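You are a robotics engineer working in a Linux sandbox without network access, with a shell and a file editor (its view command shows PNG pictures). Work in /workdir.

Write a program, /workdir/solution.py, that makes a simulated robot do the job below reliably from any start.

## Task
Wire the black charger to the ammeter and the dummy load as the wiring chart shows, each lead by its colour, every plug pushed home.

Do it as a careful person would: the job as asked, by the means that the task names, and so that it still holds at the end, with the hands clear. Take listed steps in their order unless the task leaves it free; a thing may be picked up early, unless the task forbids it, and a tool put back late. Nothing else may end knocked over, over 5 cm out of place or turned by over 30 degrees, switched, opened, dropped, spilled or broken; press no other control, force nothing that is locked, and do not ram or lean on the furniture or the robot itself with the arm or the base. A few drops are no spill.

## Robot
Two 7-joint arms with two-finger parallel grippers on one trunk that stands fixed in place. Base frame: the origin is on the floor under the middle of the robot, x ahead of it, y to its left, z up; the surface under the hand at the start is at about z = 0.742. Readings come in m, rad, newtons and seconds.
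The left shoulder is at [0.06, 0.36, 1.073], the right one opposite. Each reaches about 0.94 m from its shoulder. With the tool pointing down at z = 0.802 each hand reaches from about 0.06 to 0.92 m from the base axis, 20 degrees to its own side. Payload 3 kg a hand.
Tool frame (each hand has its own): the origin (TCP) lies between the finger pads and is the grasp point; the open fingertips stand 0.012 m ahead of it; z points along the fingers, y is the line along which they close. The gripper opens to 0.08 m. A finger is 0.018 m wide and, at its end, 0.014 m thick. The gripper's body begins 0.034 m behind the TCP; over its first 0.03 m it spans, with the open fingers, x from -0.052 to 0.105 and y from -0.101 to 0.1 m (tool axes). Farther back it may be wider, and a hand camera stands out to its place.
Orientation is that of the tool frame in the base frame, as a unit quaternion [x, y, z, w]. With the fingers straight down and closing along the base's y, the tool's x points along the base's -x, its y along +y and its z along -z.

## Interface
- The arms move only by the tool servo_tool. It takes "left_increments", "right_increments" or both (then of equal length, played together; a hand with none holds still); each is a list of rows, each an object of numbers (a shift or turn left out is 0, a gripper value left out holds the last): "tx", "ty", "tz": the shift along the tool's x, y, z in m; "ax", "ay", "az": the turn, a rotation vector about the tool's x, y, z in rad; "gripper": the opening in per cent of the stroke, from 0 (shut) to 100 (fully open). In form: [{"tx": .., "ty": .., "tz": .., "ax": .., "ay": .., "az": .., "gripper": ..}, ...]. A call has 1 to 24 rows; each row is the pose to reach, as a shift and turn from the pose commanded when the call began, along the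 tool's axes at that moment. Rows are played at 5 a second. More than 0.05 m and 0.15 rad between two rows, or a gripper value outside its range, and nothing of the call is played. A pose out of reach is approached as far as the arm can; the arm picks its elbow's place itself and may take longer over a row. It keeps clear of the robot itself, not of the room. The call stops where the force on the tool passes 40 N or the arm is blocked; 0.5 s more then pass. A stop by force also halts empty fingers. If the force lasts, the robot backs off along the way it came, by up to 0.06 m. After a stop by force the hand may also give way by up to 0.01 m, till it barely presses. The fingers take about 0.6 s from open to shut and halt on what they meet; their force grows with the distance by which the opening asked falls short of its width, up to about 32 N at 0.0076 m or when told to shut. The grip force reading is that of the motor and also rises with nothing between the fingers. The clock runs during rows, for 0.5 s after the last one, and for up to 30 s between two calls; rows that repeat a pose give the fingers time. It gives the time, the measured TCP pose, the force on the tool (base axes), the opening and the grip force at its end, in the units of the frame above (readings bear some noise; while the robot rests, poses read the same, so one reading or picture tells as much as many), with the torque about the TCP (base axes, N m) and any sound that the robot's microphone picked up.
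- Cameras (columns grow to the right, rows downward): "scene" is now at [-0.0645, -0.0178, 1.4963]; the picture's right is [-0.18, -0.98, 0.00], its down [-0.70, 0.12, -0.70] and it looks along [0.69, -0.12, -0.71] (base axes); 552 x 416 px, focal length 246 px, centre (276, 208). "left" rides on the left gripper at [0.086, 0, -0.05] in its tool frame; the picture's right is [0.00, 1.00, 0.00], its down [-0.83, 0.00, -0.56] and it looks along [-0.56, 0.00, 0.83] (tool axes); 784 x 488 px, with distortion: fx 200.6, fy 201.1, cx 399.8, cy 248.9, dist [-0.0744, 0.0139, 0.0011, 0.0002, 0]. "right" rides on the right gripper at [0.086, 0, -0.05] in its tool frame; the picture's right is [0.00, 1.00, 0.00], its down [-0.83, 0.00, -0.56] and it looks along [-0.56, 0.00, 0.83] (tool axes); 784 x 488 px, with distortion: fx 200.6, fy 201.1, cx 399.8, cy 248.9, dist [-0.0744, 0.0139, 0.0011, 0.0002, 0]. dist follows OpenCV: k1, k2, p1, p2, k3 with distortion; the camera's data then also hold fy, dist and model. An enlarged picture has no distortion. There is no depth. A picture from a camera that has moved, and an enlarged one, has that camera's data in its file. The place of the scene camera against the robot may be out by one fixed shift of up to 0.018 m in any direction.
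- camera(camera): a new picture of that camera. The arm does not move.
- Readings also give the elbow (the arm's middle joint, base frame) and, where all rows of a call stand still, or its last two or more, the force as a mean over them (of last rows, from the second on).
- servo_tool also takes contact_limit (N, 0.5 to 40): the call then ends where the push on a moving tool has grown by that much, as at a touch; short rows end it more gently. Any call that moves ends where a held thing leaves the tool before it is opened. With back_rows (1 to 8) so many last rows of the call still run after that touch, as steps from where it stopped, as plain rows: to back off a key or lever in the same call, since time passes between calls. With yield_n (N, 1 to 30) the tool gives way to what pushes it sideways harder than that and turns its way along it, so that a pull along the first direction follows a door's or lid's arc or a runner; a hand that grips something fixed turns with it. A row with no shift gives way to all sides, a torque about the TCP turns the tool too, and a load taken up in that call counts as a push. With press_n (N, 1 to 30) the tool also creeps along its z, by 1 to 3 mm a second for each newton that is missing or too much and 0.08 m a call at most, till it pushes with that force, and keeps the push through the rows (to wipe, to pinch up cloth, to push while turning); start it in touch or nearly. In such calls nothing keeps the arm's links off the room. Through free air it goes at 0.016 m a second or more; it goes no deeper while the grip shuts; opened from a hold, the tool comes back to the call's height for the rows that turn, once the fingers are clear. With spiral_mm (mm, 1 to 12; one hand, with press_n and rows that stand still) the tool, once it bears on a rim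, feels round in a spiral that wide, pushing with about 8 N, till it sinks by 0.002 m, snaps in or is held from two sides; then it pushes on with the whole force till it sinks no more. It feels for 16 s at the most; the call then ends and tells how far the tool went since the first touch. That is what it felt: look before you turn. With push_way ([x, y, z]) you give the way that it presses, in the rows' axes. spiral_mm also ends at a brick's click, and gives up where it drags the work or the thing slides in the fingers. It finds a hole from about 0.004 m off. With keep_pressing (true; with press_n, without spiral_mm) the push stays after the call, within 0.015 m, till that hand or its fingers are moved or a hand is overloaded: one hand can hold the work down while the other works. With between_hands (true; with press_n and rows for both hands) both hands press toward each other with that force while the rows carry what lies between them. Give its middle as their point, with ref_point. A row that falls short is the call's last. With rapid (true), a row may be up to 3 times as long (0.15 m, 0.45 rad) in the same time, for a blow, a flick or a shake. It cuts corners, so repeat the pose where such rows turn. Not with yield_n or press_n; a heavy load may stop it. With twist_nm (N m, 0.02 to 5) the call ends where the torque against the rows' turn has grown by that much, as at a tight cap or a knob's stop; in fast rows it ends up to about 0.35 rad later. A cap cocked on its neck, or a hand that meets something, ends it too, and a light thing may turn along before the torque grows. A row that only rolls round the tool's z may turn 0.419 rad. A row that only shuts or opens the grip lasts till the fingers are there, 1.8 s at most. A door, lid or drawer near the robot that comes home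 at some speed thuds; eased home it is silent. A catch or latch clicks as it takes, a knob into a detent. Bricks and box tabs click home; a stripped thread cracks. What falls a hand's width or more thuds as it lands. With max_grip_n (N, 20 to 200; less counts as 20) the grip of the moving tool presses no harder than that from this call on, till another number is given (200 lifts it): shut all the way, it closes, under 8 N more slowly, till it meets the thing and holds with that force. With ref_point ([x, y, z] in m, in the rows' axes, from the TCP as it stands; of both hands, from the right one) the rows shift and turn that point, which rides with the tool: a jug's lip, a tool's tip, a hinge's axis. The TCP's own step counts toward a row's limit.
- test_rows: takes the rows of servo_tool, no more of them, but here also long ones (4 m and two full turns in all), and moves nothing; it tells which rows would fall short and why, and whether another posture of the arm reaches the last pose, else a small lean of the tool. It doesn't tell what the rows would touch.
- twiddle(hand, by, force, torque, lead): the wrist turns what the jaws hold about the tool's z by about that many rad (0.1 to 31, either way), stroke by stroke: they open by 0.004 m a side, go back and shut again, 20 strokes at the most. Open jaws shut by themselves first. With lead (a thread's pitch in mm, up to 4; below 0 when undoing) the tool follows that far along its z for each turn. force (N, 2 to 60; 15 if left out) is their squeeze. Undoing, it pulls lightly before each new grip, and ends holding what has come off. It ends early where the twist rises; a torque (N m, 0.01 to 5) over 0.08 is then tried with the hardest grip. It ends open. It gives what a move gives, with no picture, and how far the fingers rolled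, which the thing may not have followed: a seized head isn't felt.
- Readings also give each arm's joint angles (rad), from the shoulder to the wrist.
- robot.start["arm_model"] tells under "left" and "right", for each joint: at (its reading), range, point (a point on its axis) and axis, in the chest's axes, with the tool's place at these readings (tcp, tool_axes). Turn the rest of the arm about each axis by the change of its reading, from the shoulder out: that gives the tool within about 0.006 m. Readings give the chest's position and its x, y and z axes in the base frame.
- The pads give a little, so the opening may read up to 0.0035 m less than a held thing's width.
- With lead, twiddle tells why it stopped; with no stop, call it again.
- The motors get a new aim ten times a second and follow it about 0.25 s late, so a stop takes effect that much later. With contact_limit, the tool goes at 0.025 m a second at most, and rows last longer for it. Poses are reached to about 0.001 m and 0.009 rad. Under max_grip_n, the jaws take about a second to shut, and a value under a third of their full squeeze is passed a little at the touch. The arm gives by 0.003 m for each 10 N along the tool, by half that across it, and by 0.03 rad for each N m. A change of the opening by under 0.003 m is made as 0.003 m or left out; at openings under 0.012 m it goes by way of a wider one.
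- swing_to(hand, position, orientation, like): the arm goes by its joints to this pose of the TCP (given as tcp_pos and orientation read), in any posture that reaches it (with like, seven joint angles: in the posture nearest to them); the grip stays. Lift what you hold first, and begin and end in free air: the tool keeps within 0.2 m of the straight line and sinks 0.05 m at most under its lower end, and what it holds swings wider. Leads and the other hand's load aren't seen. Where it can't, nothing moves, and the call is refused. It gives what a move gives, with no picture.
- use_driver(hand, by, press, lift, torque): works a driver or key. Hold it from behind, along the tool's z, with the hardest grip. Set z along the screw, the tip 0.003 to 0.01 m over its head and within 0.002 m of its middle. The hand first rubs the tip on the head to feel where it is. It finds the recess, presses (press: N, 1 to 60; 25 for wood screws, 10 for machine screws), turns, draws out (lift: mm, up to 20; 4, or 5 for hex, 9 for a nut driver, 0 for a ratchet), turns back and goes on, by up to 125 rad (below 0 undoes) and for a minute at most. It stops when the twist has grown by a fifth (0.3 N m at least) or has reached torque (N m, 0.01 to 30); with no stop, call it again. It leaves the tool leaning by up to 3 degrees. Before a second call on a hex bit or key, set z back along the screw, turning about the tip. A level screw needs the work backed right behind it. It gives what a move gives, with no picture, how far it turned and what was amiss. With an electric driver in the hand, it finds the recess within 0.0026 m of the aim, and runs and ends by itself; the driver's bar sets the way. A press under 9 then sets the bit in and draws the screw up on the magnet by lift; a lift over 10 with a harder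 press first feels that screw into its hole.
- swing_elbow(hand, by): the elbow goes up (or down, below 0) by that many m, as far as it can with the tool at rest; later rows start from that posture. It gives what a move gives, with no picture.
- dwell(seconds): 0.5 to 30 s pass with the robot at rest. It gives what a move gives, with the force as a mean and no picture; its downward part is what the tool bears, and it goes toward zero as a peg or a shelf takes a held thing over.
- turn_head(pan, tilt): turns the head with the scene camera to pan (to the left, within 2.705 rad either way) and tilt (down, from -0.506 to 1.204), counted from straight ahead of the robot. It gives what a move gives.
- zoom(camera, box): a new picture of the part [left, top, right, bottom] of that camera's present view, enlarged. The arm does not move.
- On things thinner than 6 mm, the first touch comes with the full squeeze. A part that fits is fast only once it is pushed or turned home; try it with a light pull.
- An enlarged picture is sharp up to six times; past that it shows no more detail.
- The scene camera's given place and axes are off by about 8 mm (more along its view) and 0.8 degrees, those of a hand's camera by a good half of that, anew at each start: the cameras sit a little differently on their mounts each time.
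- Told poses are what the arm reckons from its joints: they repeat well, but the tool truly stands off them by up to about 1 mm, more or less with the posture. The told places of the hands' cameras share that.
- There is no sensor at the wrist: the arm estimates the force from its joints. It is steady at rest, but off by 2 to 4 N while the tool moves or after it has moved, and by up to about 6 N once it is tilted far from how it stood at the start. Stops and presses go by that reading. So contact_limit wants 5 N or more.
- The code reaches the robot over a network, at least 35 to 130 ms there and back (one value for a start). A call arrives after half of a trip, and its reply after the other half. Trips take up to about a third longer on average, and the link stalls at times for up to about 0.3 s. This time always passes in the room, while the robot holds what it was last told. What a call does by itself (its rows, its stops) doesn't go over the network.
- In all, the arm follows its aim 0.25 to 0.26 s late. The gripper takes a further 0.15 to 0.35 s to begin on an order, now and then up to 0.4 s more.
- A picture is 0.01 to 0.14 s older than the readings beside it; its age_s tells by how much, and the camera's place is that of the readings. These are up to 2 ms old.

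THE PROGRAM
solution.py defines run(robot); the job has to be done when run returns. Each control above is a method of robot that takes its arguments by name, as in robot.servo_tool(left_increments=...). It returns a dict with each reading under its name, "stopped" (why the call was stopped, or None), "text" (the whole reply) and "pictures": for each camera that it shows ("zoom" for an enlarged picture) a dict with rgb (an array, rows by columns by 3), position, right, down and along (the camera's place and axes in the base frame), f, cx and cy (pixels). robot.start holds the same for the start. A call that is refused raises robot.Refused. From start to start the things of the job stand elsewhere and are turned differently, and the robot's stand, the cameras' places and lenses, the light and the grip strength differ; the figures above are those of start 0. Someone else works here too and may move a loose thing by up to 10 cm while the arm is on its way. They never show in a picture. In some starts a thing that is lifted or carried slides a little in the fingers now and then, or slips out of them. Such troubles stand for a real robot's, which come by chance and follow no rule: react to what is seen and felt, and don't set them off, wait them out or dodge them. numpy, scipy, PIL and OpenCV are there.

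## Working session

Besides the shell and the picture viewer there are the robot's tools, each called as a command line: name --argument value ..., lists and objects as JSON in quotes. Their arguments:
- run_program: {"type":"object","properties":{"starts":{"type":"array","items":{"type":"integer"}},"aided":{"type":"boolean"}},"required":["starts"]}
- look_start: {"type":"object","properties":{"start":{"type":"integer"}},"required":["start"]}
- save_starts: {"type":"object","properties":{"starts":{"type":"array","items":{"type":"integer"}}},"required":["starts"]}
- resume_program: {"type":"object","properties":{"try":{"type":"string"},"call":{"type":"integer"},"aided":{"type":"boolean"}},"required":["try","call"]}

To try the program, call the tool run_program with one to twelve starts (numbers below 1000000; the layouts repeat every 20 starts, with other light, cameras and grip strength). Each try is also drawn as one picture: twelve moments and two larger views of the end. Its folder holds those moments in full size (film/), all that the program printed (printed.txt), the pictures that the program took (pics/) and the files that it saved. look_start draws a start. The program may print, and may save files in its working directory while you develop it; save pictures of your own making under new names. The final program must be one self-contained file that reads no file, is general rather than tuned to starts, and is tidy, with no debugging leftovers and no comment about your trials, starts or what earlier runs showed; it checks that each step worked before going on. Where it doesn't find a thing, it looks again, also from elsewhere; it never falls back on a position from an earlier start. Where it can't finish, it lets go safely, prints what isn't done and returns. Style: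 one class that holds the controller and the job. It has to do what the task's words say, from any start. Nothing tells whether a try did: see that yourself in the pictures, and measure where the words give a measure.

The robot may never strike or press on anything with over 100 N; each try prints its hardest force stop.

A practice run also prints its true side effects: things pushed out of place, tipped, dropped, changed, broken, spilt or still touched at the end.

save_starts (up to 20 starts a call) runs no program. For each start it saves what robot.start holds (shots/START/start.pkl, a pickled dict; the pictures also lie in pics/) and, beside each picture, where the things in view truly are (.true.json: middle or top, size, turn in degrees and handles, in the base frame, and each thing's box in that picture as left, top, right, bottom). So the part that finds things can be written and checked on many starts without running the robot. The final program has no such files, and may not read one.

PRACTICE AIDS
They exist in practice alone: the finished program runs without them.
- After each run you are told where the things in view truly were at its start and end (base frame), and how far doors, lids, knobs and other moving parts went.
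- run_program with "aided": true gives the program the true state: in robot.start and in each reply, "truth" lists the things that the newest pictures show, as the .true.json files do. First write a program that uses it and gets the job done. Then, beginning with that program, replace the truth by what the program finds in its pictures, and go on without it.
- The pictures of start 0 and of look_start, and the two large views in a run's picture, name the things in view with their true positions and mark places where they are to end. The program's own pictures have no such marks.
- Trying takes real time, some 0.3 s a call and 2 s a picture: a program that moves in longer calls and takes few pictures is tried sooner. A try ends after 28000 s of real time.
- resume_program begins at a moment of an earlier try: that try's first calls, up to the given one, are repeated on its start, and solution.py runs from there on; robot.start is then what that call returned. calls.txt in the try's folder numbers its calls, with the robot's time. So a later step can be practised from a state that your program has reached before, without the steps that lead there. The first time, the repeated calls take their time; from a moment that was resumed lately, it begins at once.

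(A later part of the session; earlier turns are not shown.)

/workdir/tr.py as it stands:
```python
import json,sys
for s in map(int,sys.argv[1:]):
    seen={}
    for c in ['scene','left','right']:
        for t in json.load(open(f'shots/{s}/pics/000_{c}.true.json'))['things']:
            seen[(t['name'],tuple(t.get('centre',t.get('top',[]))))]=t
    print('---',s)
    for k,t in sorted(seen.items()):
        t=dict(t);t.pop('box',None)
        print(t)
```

View /workdir/pics/sheet0.png

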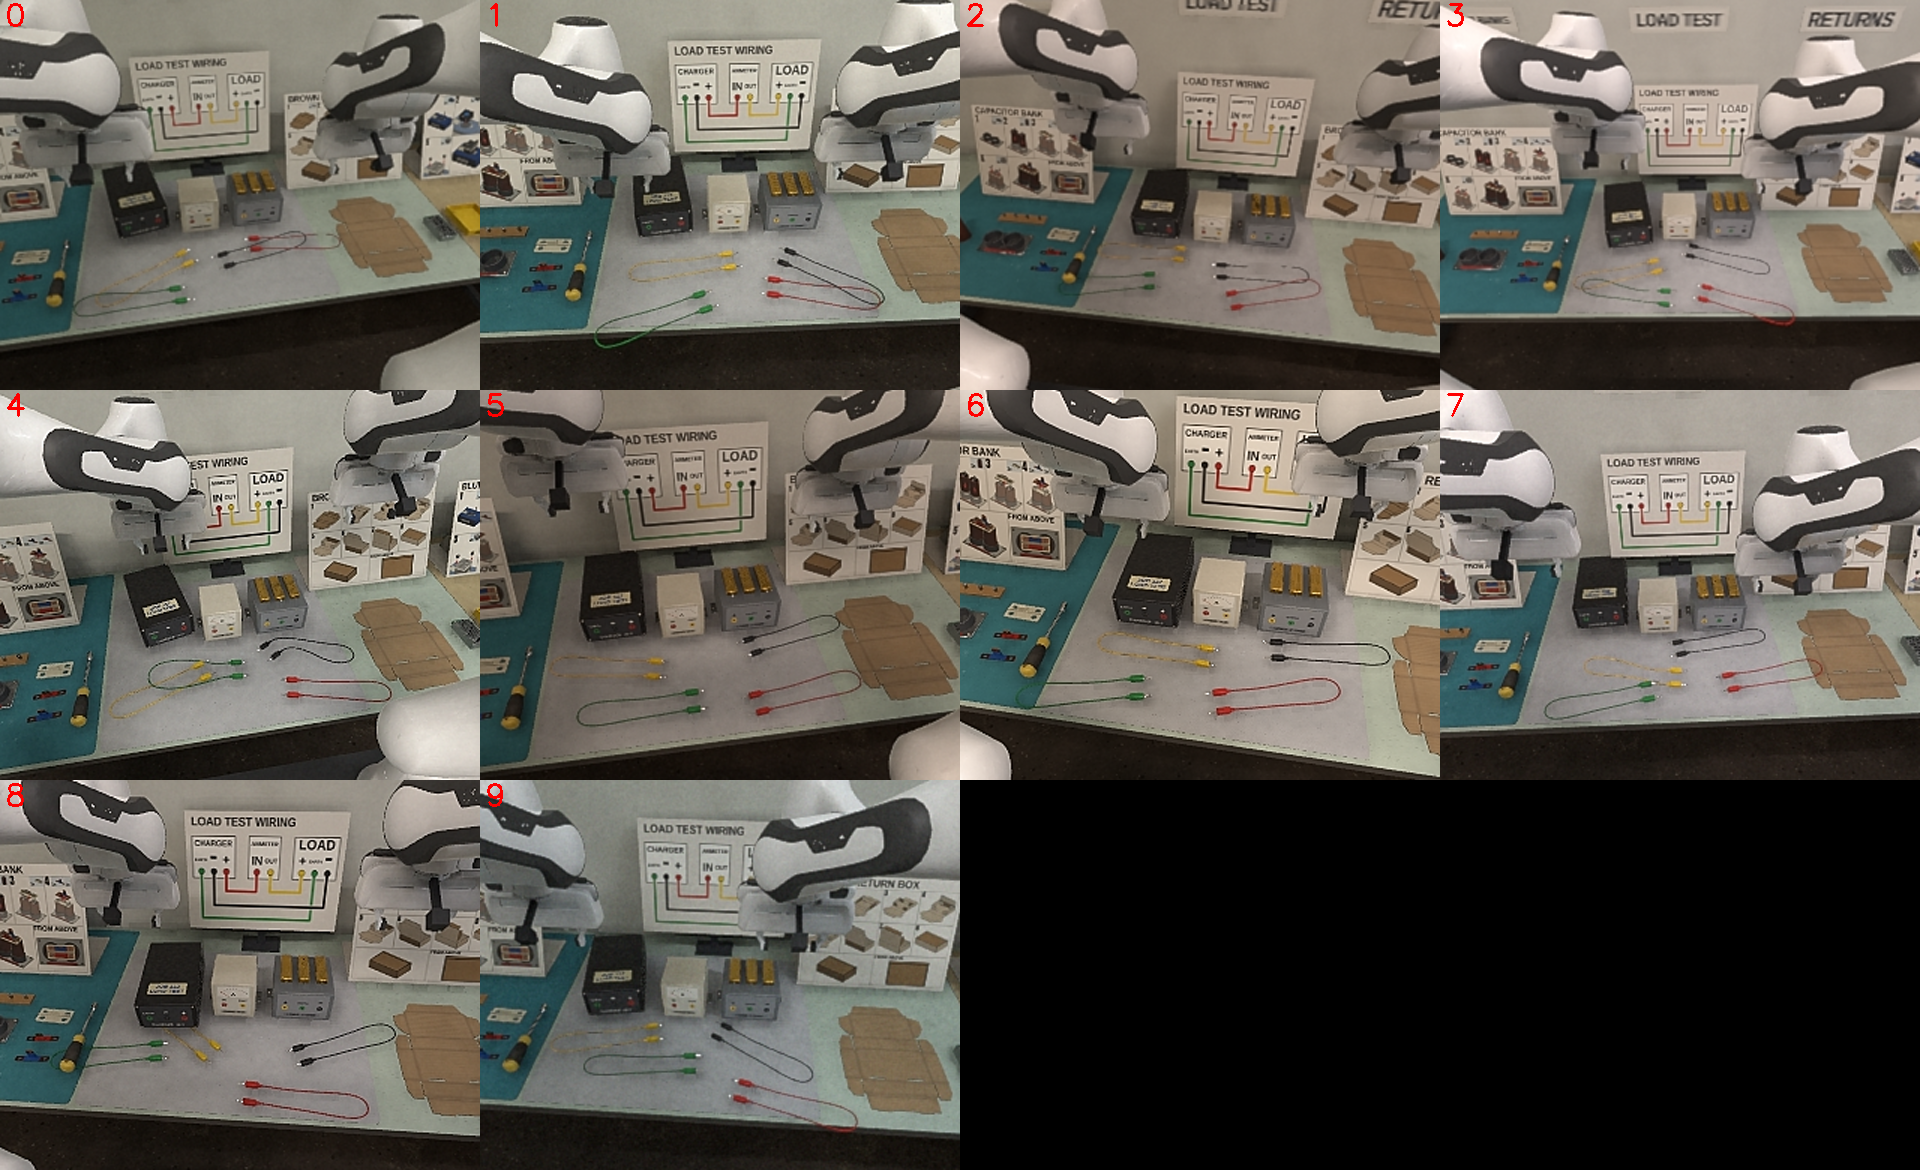

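View /workdir/pics/sheet1.png

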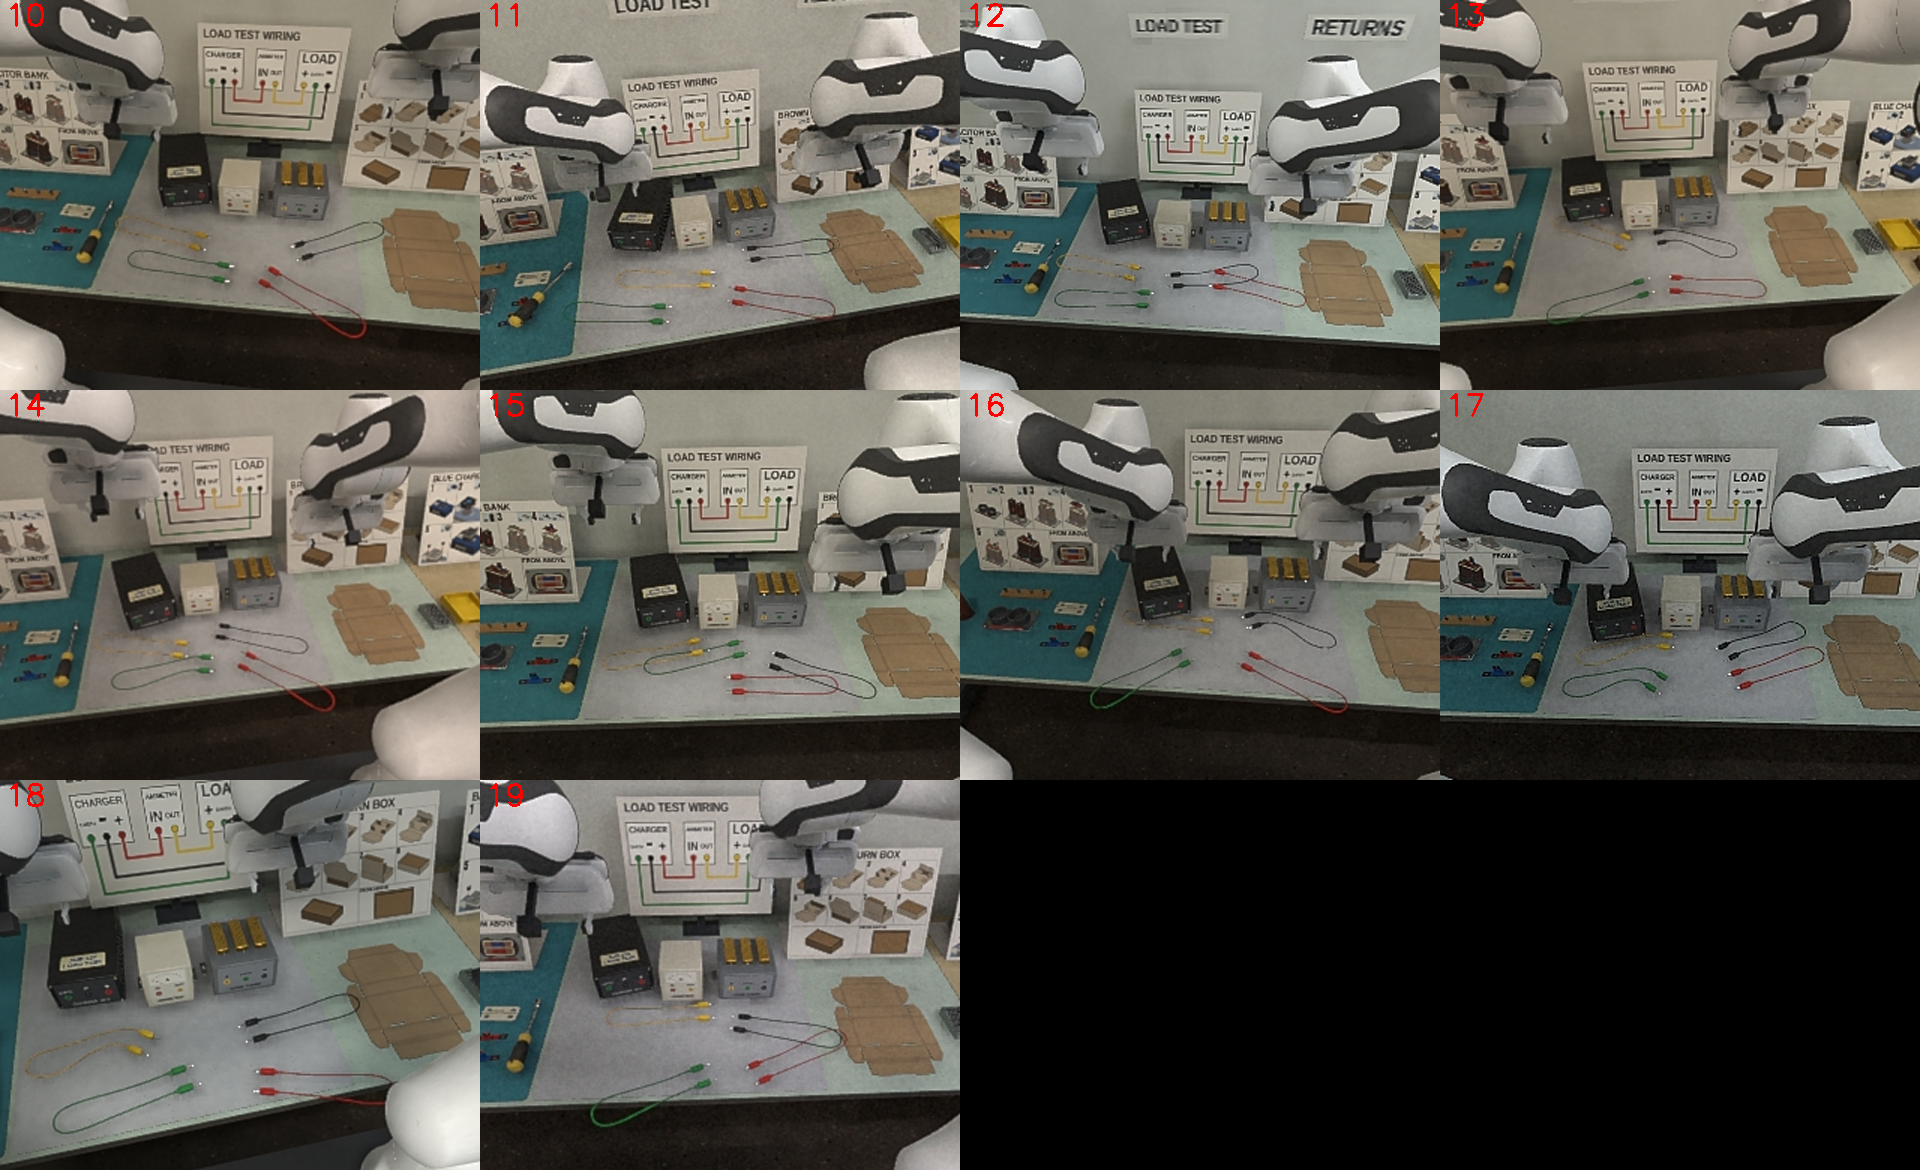

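```bash
cd /workdir; python3 tr.py $(seq 0 19) | grep -v "brown ret" | grep -v "test lead" | grep -v banana | cut -c1-260; python3 tr.py $(seq 0 19) | grep -E "banana|---" | python3 -c "
import sys
for l in sys.stdin:
    if l.startswith('---'): print('\n',l.strip(),end=' '); continue
    d=eval(l); print(d['name'][0], '%.2f,%.2f,%.3f %d|'%(*d['centre'],d.get('yaw',0)),end=' ')
"
```

```text
--- 0
--- 1
{'name': 'nut spinner', 'centre': [0.6, 0.312, 0.757], 'size': [0.229, 0.034, 0.03], 'yaw': 0.0, 'tilt': 0, 'foot_top_z': [0.742, 0.772], 'handles': [[0.531, 0.312, 0.756]]}
{'name': 'tested charger', 'centre': [0.825, 0.115, 0.786], 'size': [0.15, 0.255, 0.089], 'yaw': -83.0, 'tilt': 0, 'foot_top_z': [0.742, 0.831]}
--- 2
--- 3
{'name': 'nut spinner', 'centre': [0.599, 0.362, 0.757], 'size': [0.229, 0.034, 0.03], 'yaw': 0.0, 'tilt': 0, 'foot_top_z': [0.742, 0.772], 'handles': [[0.531, 0.362, 0.756]]}
{'name': 'tested charger', 'centre': [0.795, 0.158, 0.786], 'size': [0.15, 0.255, 0.089], 'yaw': -80.0, 'tilt': 0, 'foot_top_z': [0.742, 0.831]}
--- 4
{'name': 'tested charger', 'centre': [0.696, 0.108, 0.786], 'size': [0.15, 0.255, 0.089], 'yaw': -76.0, 'tilt': 0, 'foot_top_z': [0.742, 0.831]}
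--- 5
{'name': 'tested charger', 'centre': [0.744, 0.149, 0.786], 'size': [0.15, 0.255, 0.089], 'yaw': -88.0, 'tilt': 0, 'foot_top_z': [0.742, 0.831]}
--- 6
{'name': 'nut spinner', 'centre': [0.5, 0.462, 0.757], 'size': [0.229, 0.034, 0.03], 'yaw': 0.0, 'tilt': 0, 'foot_top_z': [0.742, 0.772], 'handles': [[0.431, 0.462, 0.756]]}
{'name': 'tested charger', 'centre': [0.705, 0.24, 0.786], 'size': [0.15, 0.255, 0.089], 'yaw': -90.0, 'tilt': 0, 'foot_top_z': [0.742, 0.831]}
--- 7
--- 8
{'name': 'nut spinner', 'centre': [0.556, 0.452, 0.758], 'size': [0.229, 0.034, 0.03], 'yaw': 1.0, 'tilt': 21, 'foot_top_z': [0.736, 0.779], 'handles': [[0.488, 0.451, 0.758]]}
{'name': 'tested charger', 'centre': [0.725, 0.246, 0.786], 'size': [0.15, 0.255, 0.089], 'yaw': -86.0, 'tilt': 0, 'foot_top_z': [0.742, 0.831]}
--- 9
{'name': 'nut spinner', 'centre': [0.6, 0.512, 0.757], 'size': [0.229, 0.034, 0.03], 'yaw': 0.0, 'tilt': 0, 'foot_top_z': [0.742, 0.772], 'handles': [[0.531, 0.512, 0.756]]}
{'name': 'tested charger', 'centre': [0.824, 0.329, 0.786], 'size': [0.15, 0.255, 0.089], 'yaw': -81.0, 'tilt': 0, 'foot_top_z': [0.742, 0.831]}
--- 10
{'name': 'nut spinner', 'centre': [0.55, 0.462, 0.757], 'size': [0.229, 0.034, 0.03], 'yaw': 0.0, 'tilt': 0, 'foot_top_z': [0.742, 0.772], 'handles': [[0.481, 0.462, 0.756]]}
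{'name': 'tested charger', 'centre': [0.798, 0.258, 0.786], 'size': [0.15, 0.255, 0.089], 'yaw': -76.0, 'tilt': 0, 'foot_top_z': [0.742, 0.831]}
--- 11
{'name': 'nut spinner', 'centre': [0.558, 0.356, 0.756], 'size': [0.229, 0.034, 0.03], 'yaw': -33.0, 'tilt': 101, 'foot_top_z': [0.728, 0.783], 'handles': [[0.501, 0.393, 0.76]]}
{'name': 'tested charger', 'centre': [0.797, 0.072, 0.786], 'size': [0.15, 0.255, 0.089], 'yaw': -105.0, 'tilt': 0, 'foot_top_z': [0.742, 0.831]}
--- 12
--- 13
--- 14
--- 15
{'name': 'nut spinner', 'centre': [0.6, 0.362, 0.757], 'size': [0.229, 0.034, 0.03], 'yaw': 0.0, 'tilt': 0, 'foot_top_z': [0.742, 0.772], 'handles': [[0.531, 0.362, 0.756]]}
{'name': 'tested charger', 'centre': [0.846, 0.155, 0.786], 'size': [0.15, 0.255, 0.089], 'yaw': -79.0, 'tilt': 0, 'foot_top_z': [0.742, 0.831]}
--- 16
{'name': 'blue bus bar', 'centre': [0.529, 0.455, 0.755], 'size': [0.082, 0.014, 0.027], 'yaw': 93.0, 'tilt': 0, 'foot_top_z': [0.742, 0.769]}
{'name': 'nut spinner', 'centre': [0.599, 0.362, 0.757], 'size': [0.229, 0.034, 0.03], 'yaw': 0.0, 'tilt': 0, 'foot_top_z': [0.742, 0.772], 'handles': [[0.531, 0.362, 0.756]]}
{'name': 'red bus bar', 'centre': [0.594, 0.455, 0.755], 'size': [0.082, 0.014, 0.027], 'yaw': -87.0, 'tilt': 0, 'foot_top_z': [0.742, 0.769]}
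{'name': 'tested charger', 'centre': [0.776, 0.192, 0.786], 'size': [0.15, 0.255, 0.089], 'yaw': -72.0, 'tilt': 0, 'foot_top_z': [0.742, 0.831]}
--- 17
{'name': 'nut spinner', 'centre': [0.599, 0.412, 0.757], 'size': [0.229, 0.034, 0.03], 'yaw': 0.0, 'tilt': 0, 'foot_top_z': [0.742, 0.772], 'handles': [[0.531, 0.412, 0.756]]}
{'name': 'tested charger', 'centre': [0.786, 0.228, 0.786], 'size': [0.15, 0.255, 0.089], 'yaw': -77.0, 'tilt': 0, 'foot_top_z': [0.742, 0.831]}
--- 18
{'name': 'nut spinner', 'centre': [0.45, 0.362, 0.757], 'size': [0.229, 0.034, 0.03], 'yaw': 0.0, 'tilt': 0, 'foot_top_z': [0.742, 0.772], 'handles': [[0.381, 0.362, 0.756]]}
{'name': 'tested charger', 'centre': [0.713, 0.148, 0.786], 'size': [0.15, 0.255, 0.089], 'yaw': -92.0, 'tilt': 0, 'foot_top_z': [0.742, 0.831]}
--- 19
{'name': 'nut spinner', 'centre': [0.55, 0.412, 0.757], 'size': [0.229, 0.034, 0.03], 'yaw': 0.0, 'tilt': 0, 'foot_top_z': [0.742, 0.772], 'handles': [[0.481, 0.412, 0.756]]}

 --- 0 b 0.60,-0.13,0.748 -112| b 0.64,-0.12,0.748 -72| g 0.50,0.00,0.748 -74| g 0.54,0.01,0.748 53| r 0.65,-0.21,0.748 99| r 0.69,-0.22,0.748 86| y 0.62,-0.03,0.748 -90| y 0.67,-0.01,0.748 -65| 
 --- 1 b 0.58,-0.20,0.748 -39| b 0.62,-0.23,0.748 -105| g 0.45,-0.01,0.748 -65| g 0.49,0.01,0.748 -2| r 0.48,-0.16,0.748 -92| r 0.53,-0.17,0.748 -70| y 0.57,-0.07,0.748 -83| y 0.62,-0.07,0.748 -84| 
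 --- 2 b 0.51,-0.01,0.748 -81| b 0.56,-0.01,0.748 -83| g 0.45,0.18,0.748 -79| g 0.50,0.19,0.748 -77| r 0.41,-0.06,0.748 -73| r 0.46,-0.04,0.748 -58| y 0.56,0.11,0.748 -88| y 0.61,0.11,0.748 -89| 
 --- 3 b 0.62,-0.06,0.748 -107| b 0.67,-0.07,0.748 -109| g 0.43,0.02,0.748 -122| g 0.48,0.01,0.748 -138| r 0.45,-0.09,0.748 -179| r 0.50,-0.10,0.748 -163| y 0.56,0.04,0.748 -84| y 0.60,0.05,0.748 -71| 
 --- 4 b 0.46,-0.21,0.748 -55| b 0.50,-0.19,0.748 -68| g 0.41,-0.10,0.748 -88| g 0.46,-0.10,0.748 -95| r 0.33,-0.22,0.748 -94| r 0.38,-0.23,0.748 -101| y 0.43,-0.01,0.748 -72| y 0.47,0.00,0.748 -70| 
 --- 5 b 0.52,-0.20,0.748 -84| b 0.56,-0.18,0.748 -74| g 0.38,-0.03,0.748 -89| g 0.42,-0.03,0.748 -90| r 0.35,-0.17,0.748 -81| r 0.40,-0.17,0.748 -90| y 0.48,0.05,0.748 -101| y 0.53,0.04,0.748 -101| 
 --- 6 b 0.53,-0.07,0.748 -82| b 0.57,-0.07,0.748 -90| g 0.38,0.21,0.748 -76| g 0.42,0.22,0.748 -77| r 0.37,0.03,0.748 -72| r 0.41,0.04,0.748 -74| y 0.48,0.08,0.748 -92| y 0.53,0.08,0.748 -93| 
 --- 7 b 0.61,-0.03,0.748 -78| b 0.66,-0.02,0.748 -79| g 0.47,0.05,0.748 -80| g 0.51,0.06,0.748 -87| r 0.48,-0.16,0.748 -76| r 0.53,-0.15,0.748 -79| y 0.51,-0.02,0.748 -96| y 0.55,-0.02,0.748 -97| 
 --- 8 b 0.51,-0.11,0.748 -72| b 0.55,-0.09,0.748 -74| g 0.50,0.25,0.748 -88| g 0.54,0.25,0.748 -84| r 0.39,0.02,0.748 -93| r 0.44,0.02,0.748 -95| y 0.51,0.14,0.748 -129| y 0.54,0.11,0.748 -130| 
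 --- 9 b 0.63,0.04,0.748 -120| b 0.67,0.01,0.748 -121| g 0.52,0.09,0.748 -85| g 0.56,0.09,0.748 -86| r 0.45,-0.03,0.748 -113| r 0.49,-0.04,0.748 -106| y 0.61,0.19,0.748 -77| y 0.66,0.20,0.748 -78| 
 --- 10 b 0.51,-0.12,0.748 -68| b 0.55,-0.10,0.748 -67| g 0.42,0.10,0.748 -96| g 0.47,0.09,0.748 -97| r 0.42,-0.01,0.748 -125| r 0.46,-0.03,0.748 168| y 0.52,0.17,0.748 -102| y 0.56,0.17,0.748 -103| 
 --- 11 b 0.57,-0.24,0.748 -89| b 0.62,-0.24,0.748 -83| g 0.41,0.06,0.748 -101| g 0.46,0.04,0.748 -102| r 0.43,-0.15,0.748 -121| r 0.47,-0.17,0.748 -117| y 0.50,-0.09,0.748 -102| y 0.55,-0.10,0.748 -103| 
 --- 12 b 0.54,0.09,0.748 -85| b 0.58,0.10,0.748 -86| g 0.47,0.18,0.748 -87| g 0.51,0.18,0.748 -88| r 0.55,-0.03,0.748 -44| r 0.60,-0.03,0.748 81| y 0.56,0.23,0.748 -100| y 0.61,0.23,0.748 -100| 
 --- 13 b 0.59,-0.03,0.748 -76| b 0.63,-0.02,0.748 -83| g 0.40,0.02,0.748 -34| g 0.45,0.03,0.748 -43| r 0.41,-0.06,0.748 -96| r 0.45,-0.06,0.748 -99| y 0.58,0.09,0.748 -119| y 0.62,0.07,0.748 -119| 
 --- 14 b 0.55,-0.07,0.748 -110| b 0.59,-0.08,0.748 -112| g 0.43,-0.02,0.748 -100| g 0.48,-0.03,0.748 -85| r 0.43,-0.12,0.748 -135| r 0.47,-0.14,0.748 158| y 0.49,0.05,0.748 -126| y 0.54,0.04,0.748 -106| 
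 --- 15 b 0.55,-0.17,0.748 64| b 0.59,-0.19,0.748 -129| g 0.60,-0.08,0.748 -37| g 0.64,-0.07,0.748 -48| r 0.47,-0.06,0.748 -94| r 0.52,-0.06,0.748 -91| y 0.61,0.03,0.748 -75| y 0.65,0.04,0.748 -78| 
 --- 16 b 0.64,-0.11,0.748 -62| b 0.68,-0.09,0.748 -71| g 0.49,0.08,0.748 -48| g 0.52,0.10,0.748 19| r 0.49,-0.08,0.748 -166| r 0.53,-0.10,0.748 -168| y 0.60,0.03,0.748 -97| y 0.65,0.03,0.748 -98| 
 --- 17 b 0.60,-0.12,0.748 -55| b 0.64,-0.09,0.748 -64| g 0.49,0.09,0.748 -127| g 0.53,0.07,0.748 -120| r 0.50,-0.14,0.748 -72| r 0.54,-0.12,0.748 -83| y 0.63,0.06,0.748 -96| y 0.68,0.06,0.748 -93| 
 --- 18 b 0.41,-0.19,0.748 -80| b 0.46,-0.19,0.748 -75| g 0.33,-0.03,0.748 -80| g 0.37,-0.02,0.748 -81| r 0.28,-0.17,0.748 179| r 0.33,-0.19,0.748 -174| y 0.43,0.06,0.748 -128| y 0.47,0.04,0.748 -122| 
 --- 19 b 0.54,-0.12,0.748 -148| b 0.58,-0.13,0.748 -151| g 0.39,-0.03,0.748 -60| g 0.43,-0.01,0.748 9| r 0.39,-0.16,0.748 -55| r 0.43,-0.14,0.748 -37| y 0.58,-0.04,0.748 -88| y 0.63,-0.04,0.748 -89| 
```

```bash
mkdir -p /workdir/dev; cd /workdir; cat > dev/base.py <<'E'
import numpy as np, cv2, pickle
from scipy.spatial.transform import Rotation as Rot

def tool_R(yaw=0.0, tilt=0.0):
    """yaw: heading of the camera's view; tilt: fingers leaned forward along the heading"""
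    D = np.diag([-1.0, 1.0, -1.0])
    return Rot.from_euler('z', yaw).as_matrix() @ Rot.from_euler('y', -tilt).as_matrix() @ D

class B:
    def __init__(s, robot):
        s.r = robot; s.last = robot.start; s.n = 0
        s.cmd = {h: s.pose(h) for h in ('left', 'right')}
    def pose(s, h):
        return np.array(s.last[h + '_tcp_pos']), Rot.from_quat(s.last[h + '_orientation']).as_matrix()
    def move(s, h, p, R=None, grip=None, step=0.04, astep=0.13, hold=1, **kw):
        p = np.array(p, float)
        p0, R0 = s.pose(h)
        if R is None: R = R0
        rv = Rot.from_matrix(R0.T @ R).as_rotvec()
        n = int(max(1, np.ceil(np.linalg.norm(p - p0) / step), np.ceil(np.linalg.norm(rv) / astep)))
        poses = [(p0 + (p - p0) * k / n, R0 @ Rot.from_rotvec(rv * k / n).as_matrix()) for k in range(1, n + 1)]
        poses += [poses[-1]] * hold
        while poses:
            pc, Rc = s.pose(h)
            rows = []
            for q, Q in poses[:24]:
                t = Rc.T @ (q - pc); a = Rot.from_matrix(Rc.T @ Q).as_rotvec()
                row = dict(zip(('tx', 'ty', 'tz', 'ax', 'ay', 'az'), map(float, [*t, *a])))
                if grip is not None: row['gripper'] = grip
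                rows.append(row)
            poses = poses[24:]
            s.last = s.r.servo_tool(**{h + '_increments': rows}, **kw)
            if s.last['stopped']: print('STOP', s.last['stopped']); break
        q, Q = s.pose(h)
        print(h, 'at', q, 'err', np.round(q - p, 4), 'rot', round(np.linalg.norm(Rot.from_matrix(Q.T @ R).as_rotvec()), 4), 'F', s.last[h + '_force'], 'w', s.last[h + '_gripper_width'], 't', s.last['time_s'])
        return s.last
    def save(s, name, rep):
        pickle.dump(rep, open(name + '.pkl', 'wb'))
E
cat dev/base.py > solution.py; cat >> solution.py <<'E'
def run(robot):
    b = B(robot)
    r = robot.zoom(camera='scene', box=[200, 120, 360, 240]); print(r.keys(), r['text']); b.save('z0', r)
    r = robot.zoom(camera='scene', box=[230, 50, 360, 150]); b.save('z1', r)
    r = b.move('left', [0.45, 0.35, 1.1]); print(r['text'], r['pictures'].keys())
    r = b.move('right', [0.62, -0.04, 0.92], tool_R(0, 0.4)); b.save('a', r)
    r = robot.camera(camera='right'); print(r['text']); b.save('a1', r)
    r = b.move('right', [0.64, -0.04, 0.82], tool_R(0, 0.6)); b.save('b', r)
    r = robot.camera(camera='right'); b.save('b1', r)
    r = robot.zoom(camera='right', box=[300, 120, 500, 270]); b.save('b2', r); print({k: v for k, v in r['pictures']['zoom'].items() if k != 'rgb'})
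    r = b.move('right', [0.64, 0.09, 0.82], tool_R(0, 0.6)); b.save('c', r)
    r = robot.camera(camera='right'); b.save('c1', r)
    r = robot.zoom(camera='right', box=[250, 120, 550, 300]); b.save('c2', r)
    r = b.move('right', [0.64, -0.19, 0.82], tool_R(0, 0.6)); b.save('d', r)
    r = robot.camera(camera='right'); b.save('d1', r)
    r = robot.zoom(camera='right', box=[250, 120, 550, 300]); b.save('d2', r)
    r = b.move('right', [0.60, -0.07, 0.80], tool_R(-1.5, 0)); b.save('e', r)
    r = robot.camera(camera='right'); b.save('e1', r)
    r = robot.zoom(camera='right', box=[300, 150, 500, 300]); b.save('e2', r)
E
```

```text
(no output)
```

run_program --starts '[1]' --aided true

```text
start 1: the program ran to its end; ended at 14 s after 17 calls; force stops 0; side effects: none; picture: runs/003_start1/film.png
truly, at the start (base frame, m): red test lead middle [0.475, -0.313, 0.744]; red banana plug middle [0.482, -0.163, 0.748], turned -92.0 degrees; red banana plug middle [0.527, -0.172, 0.748], turned -70.0 degrees; black test lead middle [0.52, -0.341, 0.745]; black banana plug middle [0.582, -0.205, 0.748], turned -39.0 degrees; black banana plug middle [0.621, -0.23, 0.748], turned -105.0 degrees; yellow test lead middle [0.579, 0.077, 0.744]; yellow banana plug middle [0.572, -0.073, 0.748], turned -83.0 degrees; yellow banana plug middle [0.618, -0.068, 0.748], turned -84.0 degrees; green test lead middle [0.421, 0.141, 0.742]; green banana plug middle [0.447, -0.007, 0.748], turned -65.0 degrees; green banana plug middle [0.491, 0.008, 0.748], turned -2.0 degrees; nut spinner middle [0.6, 0.312, 0.757], turned 0.0 degrees; brown return box left front ear middle [0.507, -0.5, 0.741], turned to -0.0 degrees (shut 90.0, open 0.0); brown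 return box left side middle [0.576, -0.499, 0.741], turned to 0.0 degrees (shut 90.0, open 0.0); tested charger middle [0.825, 0.115, 0.786], turned -83.0 degrees
truly, at the end (base frame, m): red test lead middle [0.475, -0.313, 0.744]; red banana plug middle [0.482, -0.163, 0.748], turned -92.0 degrees; red banana plug middle [0.527, -0.172, 0.748], turned -70.0 degrees; black test lead middle [0.52, -0.341, 0.745]; black banana plug middle [0.582, -0.205, 0.748], turned -39.0 degrees; black banana plug middle [0.621, -0.23, 0.748], turned -105.0 degrees; yellow test lead middle [0.579, 0.077, 0.744]; yellow banana plug middle [0.572, -0.073, 0.748], turned -83.0 degrees; yellow banana plug middle [0.618, -0.068, 0.748], turned -84.0 degrees; green test lead middle [0.421, 0.141, 0.742]; green banana plug middle [0.447, -0.007, 0.748], turned -65.0 degrees; green banana plug middle [0.491, 0.008, 0.748], turned -2.0 degrees; tested charger middle [0.825, 0.115, 0.786], turned -83.0 degrees; blue bus bar middle [0.53, 0.405, 0.755], turned 93.0 degrees; nut spinner middle [0.6, 0.312, 0.757], turned 0.0 degrees; red bus bar middle [0.594, 0.405, 0.755], turned -87.0 degrees
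truly, parts that move: brown return box left front ear turns from 90 (shut) to 0 (open) degrees: -0 at the start, -0 to -0 on the way, -0 at the end; brown return box left side turns from 90 (shut) to 0 (open) degrees: 0 at the start, 0 to 0 on the way, 0 at the end; brown return box left back ear turns from 90 (shut) to 0 (open) degrees: 0 at the start, 0 to 0 on the way, 0 at the end; brown return box left lid wing turns from 90 (shut) to 0 (open) degrees: 0 at the start, 0 to 0 on the way, 0 at the end
dict_keys(['stopped', 'text', '3.45 times; it has an f, cx and cy of its own', 'truth', 'pictures']) 3.45 times; it has an f, cx and cy of its own
left at [0.4498 0.3499 1.0999] err [-0.0002 -0.0001 -0.0001] rot 0.0 F [0.1, -2.1, 0.6] w 0.08 t 2.2
time_s: 2.2
left_tcp_pos: [0.4498, 0.3499, 1.0999]
left_orientation: [0.0, 1.0, 0.0, 0.0]
left_force: [0.1, -2.1, 0.6]
left_moment: [0.06, 0.11, 0.15]
left_gripper_width: 0.08
left_grasp_force: 0.0
left_joint angles: [0.147, -0.513, -0.108, 2.503, -0.058, 1.148, 0.077]
left_elbow: [-0.0211, 0.381, 1.3891]
right_tcp_pos: [0.5362, -0.3092, 1.0626]
right_orientation: [0.0, 1.0, 0.001, 0.001]
right_force: [-0.5, 0.7, -0.5]
right_moment: [-0.14, -0.16, 0.08]
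right_gripper_width: 0.08
right_grasp_force: 0.1
right_joint angles: [0.021, -0.195, 0.082, 2.313, 0.019, 1.023, 0.091]
right_elbow: [0.079, -0.3529, 1.3992]
left joints allow a turn about the tool's z of: [4.712, -2.967]
chest position: [0.0001, 0.0001, 1.073]
chest axes: [[1.0, 0.0001, 0.0], [-0.0001, 1.0, 0.0], [0.0, 0.0, 1.0]]
head pan, tilt: [-0.045, 0.833] dict_keys([])
right at [ 0.6199 -0.0402  0.9197] err [-0.0001 -0.0002 -0.0003] rot 0.0043 F [-1.1, -1.2, -0.8] w 0.08 t 4.5
taken
right at [ 0.6399 -0.0406  0.8198] err [-0.0001 -0.0006 -0.0002] rot 0.0054 F [-1.8, -3.1, 1.2] w 0.08 t 6.0
{'position': array([ 0.5402, -0.0401,  0.8129]), 'right': array([ 0.0049,  1.    , -0.0024]), 'down': array([3.603e-01, 5.000e-04, 9.329e-01]), 'along': array([ 0.9329, -0.0055, -0.3603]), 'f': 625.7, 'cx': 391.4, 'cy': 421.7, 'age_s': 0.075}
right at [0.6399 0.0902 0.8202] err [-0.0001  0.0002  0.0002] rot 0.003 F [-2.1, -3.8, -1.7] w 0.08 t 7.6
right at [ 0.6407 -0.1902  0.8197] err [ 0.0007 -0.0002 -0.0003] rot 0.0024 F [-3.7, -1.9, -0.7] w 0.08 t 10.1
right at [ 0.5995 -0.0694  0.8008] err [-0.0005  0.0006  0.0008] rot 0.0024 F [0.1, -0.7, 0.6] w 0.08 t 13.6
```

```bash
cd /workdir/runs/003_start1; ls . pics film; cat calls.txt | cut -c1-200; python3 -c "
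import pickle
for n in ['a1','b2','d2']:
    d=pickle.load(open(n+'.pkl','rb'))
    print(n,d.keys())
    t=d['truth']
    print(type(t))
    for x in t: print(x if not isinstance(t,dict) else (x,t[x]))
" | cut -c1-300
```

```text
.:
a.pkl
a1.pkl
b.pkl
b1.pkl
b2.pkl
c.pkl
c1.pkl
c2.pkl
calls.txt
d.pkl
d1.pkl
d2.pkl
e.pkl
e1.pkl
e2.pkl
film
film.png
pics
printed.txt
solution.py
z0.pkl
z1.pkl

film:
00_0s.png
01_0s.png
02_6s.png
03_6s.png
04_6s.png
05_6s.png
06_14s.png
07_14s.png
08_14s.png
09_14s.png
10_14s.png
11_14s.png

pics:
000_left.json
000_left.png
000_right.json
000_right.png
000_scene.json
000_scene.png
001_zoom.json
001_zoom.png
002_zoom.json
002_zoom.png
005_right.json
005_right.png
008_right.json
008_right.png
009_zoom.json
009_zoom.png
011_right.json
011_right.png
012_zoom.json
012_zoom.png
014_right.json
014_right.png
015_zoom.json
015_zoom.png
018_right.json
018_right.png
019_zoom.json
019_zoom.png
1 0.1 s zoom
2 0.1 s zoom
3 2.2 s servo_tool
4 4.5 s servo_tool
5 4.6 s camera
6 6.0 s servo_tool
7 6.0 s camera
8 6.0 s zoom
9 7.6 s servo_tool
10 7.6 s camera
11 7.7 s zoom
12 10.1 s servo_tool
13 10.2 s camera
14 10.2 s zoom
15 13.6 s servo_tool
16 13.6 s camera
17 13.7 s zoom
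a1 dict_keys(['stopped', 'text', 'taken', 'truth', 'pictures'])
<class 'list'>
{'name': 'red test lead', 'centre': [0.475, -0.313, 0.744], 'corners': [[0.438, -0.411, 0.746], [0.473, -0.418, 0.745], [0.522, -0.197, 0.748], [0.477, -0.188, 0.748]], 'top_z': 0.748}
{'name': 'red banana plug', 'centre': [0.482, -0.163, 0.748], 'size': [0.013, 0.013, 0.056], 'yaw': -92.0, 'tilt': 90, 'foot_top_z': [0.742, 0.755]}
{'name': 'red banana plug', 'centre': [0.527, -0.172, 0.748], 'size': [0.013, 0.013, 0.056], 'yaw': -70.0, 'tilt': 90, 'foot_top_z': [0.742, 0.755]}
{'name': 'black test lead', 'centre': [0.52, -0.341, 0.745], 'corners': [[0.445, -0.412, 0.743], [0.475, -0.436, 0.742], [0.607, -0.252, 0.748], [0.569, -0.228, 0.748]], 'top_z': 0.748}
{'name': 'black banana plug', 'centre': [0.582, -0.205, 0.748], 'size': [0.013, 0.013, 0.056], 'yaw': -39.0, 'tilt': 90, 'foot_top_z': [0.742, 0.755]}
{'name': 'black banana plug', 'centre': [0.621, -0.23, 0.748], 'size': [0.013, 0.013, 0.056], 'yaw': -105.0, 'tilt': 90, 'foot_top_z': [0.742, 0.755]}
{'name': 'yellow test lead', 'centre': [0.579, 0.077, 0.744], 'corners': [[0.55, 0.179, 0.743], [0.569, -0.047, 0.748], [0.615, -0.042, 0.748], [0.585, 0.183, 0.743]], 'top_z': 0.748}
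{'name': 'yellow banana plug', 'centre': [0.572, -0.073, 0.748], 'size': [0.013, 0.013, 0.056], 'yaw': -83.0, 'tilt': 90, 'foot_top_z': [0.742, 0.755]}
{'name': 'yellow banana plug', 'centre': [0.618, -0.068, 0.748], 'size': [0.013, 0.013, 0.056], 'yaw': -84.0, 'tilt': 90, 'foot_top_z': [0.742, 0.755]}
{'name': 'green test lead', 'centre': [0.421, 0.141, 0.742], 'corners': [[0.37, 0.233, 0.736], [0.439, 0.018, 0.748], [0.482, 0.033, 0.748], [0.403, 0.245, 0.742]], 'top_z': 0.748}
{'name': 'green banana plug', 'centre': [0.447, -0.007, 0.748], 'size': [0.013, 0.013, 0.056], 'yaw': -65.0, 'tilt': 90, 'foot_top_z': [0.742, 0.755]}
{'name': 'green banana plug', 'centre': [0.491, 0.008, 0.748], 'size': [0.013, 0.013, 0.056], 'yaw': -2.0, 'tilt': 90, 'foot_top_z': [0.742, 0.755]}
{'name': 'tested charger', 'centre': [0.825, 0.115, 0.786], 'size': [0.15, 0.255, 0.089], 'yaw': -83.0, 'tilt': 0, 'foot_top_z': [0.742, 0.831]}
{'name': 'blue bus bar', 'centre': [0.53, 0.405, 0.755], 'size': [0.082, 0.014, 0.027], 'yaw': 93.0, 'tilt': 0, 'foot_top_z': [0.742, 0.769]}
{'name': 'nut spinner', 'centre': [0.6, 0.312, 0.757], 'size': [0.229, 0.034, 0.03], 'yaw': 0.0, 'tilt': 0, 'foot_top_z': [0.742, 0.772], 'handles': [[0.531, 0.312, 0.756]]}
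{'name': 'red bus bar', 'centre': [0.594, 0.405, 0.755], 'size': [0.082, 0.014, 0.027], 'yaw': -87.0, 'tilt': 0, 'foot_top_z': [0.742, 0.769]}
b2 dict_keys(['stopped', 'text', '3.12 times; it has an f, cx and cy of its own', 'truth', 'pictures'])
<class 'list'>
{'name': 'red test lead', 'centre': [0.475, -0.313, 0.744], 'corners': [[0.438, -0.411, 0.746], [0.473, -0.418, 0.745], [0.522, -0.197, 0.748], [0.477, -0.188, 0.748]], 'top_z': 0.748}
{'name': 'red banana plug', 'centre': [0.482, -0.163, 0.748], 'size': [0.013, 0.013, 0.056], 'yaw': -92.0, 'tilt': 90, 'foot_top_z': [0.742, 0.755]}
{'name': 'red banana plug', 'centre': [0.527, -0.172, 0.748], 'size': [0.013, 0.013, 0.056], 'yaw': -70.0, 'tilt': 90, 'foot_top_z': [0.742, 0.755]}
{'name': 'black test lead', 'centre': [0.52, -0.341, 0.745], 'corners': [[0.445, -0.412, 0.743], [0.475, -0.436, 0.742], [0.607, -0.252, 0.748], [0.569, -0.228, 0.748]], 'top_z': 0.748}
{'name': 'black banana plug', 'centre': [0.582, -0.205, 0.748], 'size': [0.013, 0.013, 0.056], 'yaw': -39.0, 'tilt': 90, 'foot_top_z': [0.742, 0.755]}
{'name': 'black banana plug', 'centre': [0.621, -0.23, 0.748], 'size': [0.013, 0.013, 0.056], 'yaw': -105.0, 'tilt': 90, 'foot_top_z': [0.742, 0.755]}
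{'name': 'yellow test lead', 'centre': [0.579, 0.077, 0.744], 'corners': [[0.55, 0.179, 0.743], [0.569, -0.047, 0.748], [0.615, -0.042, 0.748], [0.585, 0.183, 0.743]], 'top_z': 0.748}
{'name': 'yellow banana plug', 'centre': [0.572, -0.073, 0.748], 'size': [0.013, 0.013, 0.056], 'yaw': -83.0, 'tilt': 90, 'foot_top_z': [0.742, 0.755]}
{'name': 'yellow banana plug', 'centre': [0.618, -0.068, 0.748], 'size': [0.013, 0.013, 0.056], 'yaw': -84.0, 'tilt': 90, 'foot_top_z': [0.742, 0.755]}
{'name': 'green test lead', 'centre': [0.421, 0.141, 0.742], 'corners': [[0.37, 0.233, 0.736], [0.439, 0.018, 0.748], [0.482, 0.033, 0.748], [0.403, 0.245, 0.742]], 'top_z': 0.748}
{'name': 'green banana plug', 'centre': [0.447, -0.007, 0.748], 'size': [0.013, 0.013, 0.056], 'yaw': -65.0, 'tilt': 90, 'foot_top_z': [0.742, 0.755]}
{'name': 'green banana plug', 'centre': [0.491, 0.008, 0.748], 'size': [0.013, 0.013, 0.056], 'yaw': -2.0, 'tilt': 90, 'foot_top_z': [0.742, 0.755]}
{'name': 'tested charger', 'centre': [0.825, 0.115, 0.786], 'size': [0.15, 0.255, 0.089], 'yaw': -83.0, 'tilt': 0, 'foot_top_z': [0.742, 0.831]}
{'name': 'nut spinner', 'centre': [0.6, 0.312, 0.757], 'size': [0.229, 0.034, 0.03], 'yaw': 0.0, 'tilt': 0, 'foot_top_z': [0.742, 0.772], 'handles': [[0.531, 0.312, 0.756]]}
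{'name': 'blue bus bar', 'centre': [0.53, 0.405, 0.755], 'size': [0.082, 0.014, 0.027], 'yaw': 93.0, 'tilt': 0, 'foot_top_z': [0.742, 0.769]}
{'name': 'red bus bar', 'centre': [0.594, 0.405, 0.755], 'size': [0.082, 0.014, 0.027], 'yaw': -87.0, 'tilt': 0, 'foot_top_z': [0.742, 0.769]}
d2 dict_keys(['stopped', 'text', '2.44 times; it has an f, cx and cy of its own', 'truth', 'pictures'])
<class 'list'>
{'name': 'red test lead', 'centre': [0.475, -0.313, 0.744], 'corners': [[0.438, -0.411, 0.746], [0.473, -0.418, 0.745], [0.522, -0.197, 0.748], [0.477, -0.188, 0.748]], 'top_z': 0.748}
{'name': 'red banana plug', 'centre': [0.482, -0.163, 0.748], 'size': [0.013, 0.013, 0.056], 'yaw': -92.0, 'tilt': 90, 'foot_top_z': [0.742, 0.755]}
{'name': 'red banana plug', 'centre': [0.527, -0.172, 0.748], 'size': [0.013, 0.013, 0.056], 'yaw': -70.0, 'tilt': 90, 'foot_top_z': [0.742, 0.755]}
{'name': 'black test lead', 'centre': [0.52, -0.341, 0.745], 'corners': [[0.445, -0.412, 0.743], [0.475, -0.436, 0.742], [0.607, -0.252, 0.748], [0.569, -0.228, 0.748]], 'top_z': 0.748}
{'name': 'black banana plug', 'centre': [0.582, -0.205, 0.748], 'size': [0.013, 0.013, 0.056], 'yaw': -39.0, 'tilt': 90, 'foot_top_z': [0.742, 0.755]}
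{'name': 'black banana plug', 'centre': [0.621, -0.23, 0.748], 'size': [0.013, 0.013, 0.056], 'yaw': -105.0, 'tilt': 90, 'foot_top_z': [0.742, 0.755]}
{'name': 'yellow test lead', 'centre': [0.579, 0.077, 0.744], 'corners': [[0.55, 0.179, 0.743], [0.569, -0.047, 0.748], [0.615, -0.042, 0.748], [0.585, 0.183, 0.743]], 'top_z': 0.748}
{'name': 'yellow banana plug', 'centre': [0.572, -0.073, 0.748], 'size': [0.013, 0.013, 0.056], 'yaw': -83.0, 'tilt': 90, 'foot_top_z': [0.742, 0.755]}
{'name': 'yellow banana plug', 'centre': [0.618, -0.068, 0.748], 'size': [0.013, 0.013, 0.056], 'yaw': -84.0, 'tilt': 90, 'foot_top_z': [0.742, 0.755]}
{'name': 'green test lead', 'centre': [0.421, 0.141, 0.742], 'corners': [[0.37, 0.233, 0.736], [0.439, 0.018, 0.748], [0.482, 0.033, 0.748], [0.403, 0.245, 0.742]], 'top_z': 0.748}
{'name': 'green banana plug', 'centre': [0.447, -0.007, 0.748], 'size': [0.013, 0.013, 0.056], 'yaw': -65.0, 'tilt': 90, 'foot_top_z': [0.742, 0.755]}
{'name': 'green banana plug', 'centre': [0.491, 0.008, 0.748], 'size': [0.013, 0.013, 0.056], 'yaw': -2.0, 'tilt': 90, 'foot_top_z': [0.742, 0.755]}
{'name': 'brown return box left back ear', 'centre': [0.643, -0.5, 0.741], 'handles': [[0.659, -0.508, 0.741]], 'moves': 'turns', 'axis': [0.0, -1.0, 0.0], 'pivot': [0.622, -0.499, 0.741], 'now': 0.0, 'shut_open': [90.0, 0.0]}
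{'name': 'brown return box left side', 'centre': [0.576, -0.499, 0.741], 'moves': 'turns', 'axis': [1.0, 0.0, 0.0], 'pivot': [0.576, -0.519, 0.741], 'now': 0.0, 'shut_open': [90.0, 0.0]}
{'name': 'brown return box left lid wing', 'centre': [0.709, -0.51, 0.741], 'handles': [[0.718, -0.501, 0.741]], 'moves': 'turns', 'axis': [1.0, 0.0, 0.0], 'pivot': [0.707, -0.523, 0.741], 'now': 0.0, 'shut_open': [90.0, 0.0]}
{'name': 'brown return box left front ear', 'centre': [0.507, -0.5, 0.741], 'handles': [[0.489, -0.508, 0.741]], 'moves': 'turns', 'axis': [0.0, 1.0, 0.0], 'pivot': [0.53, -0.499, 0.741], 'now': -0.0, 'shut_open': [90.0, 0.0]}
```

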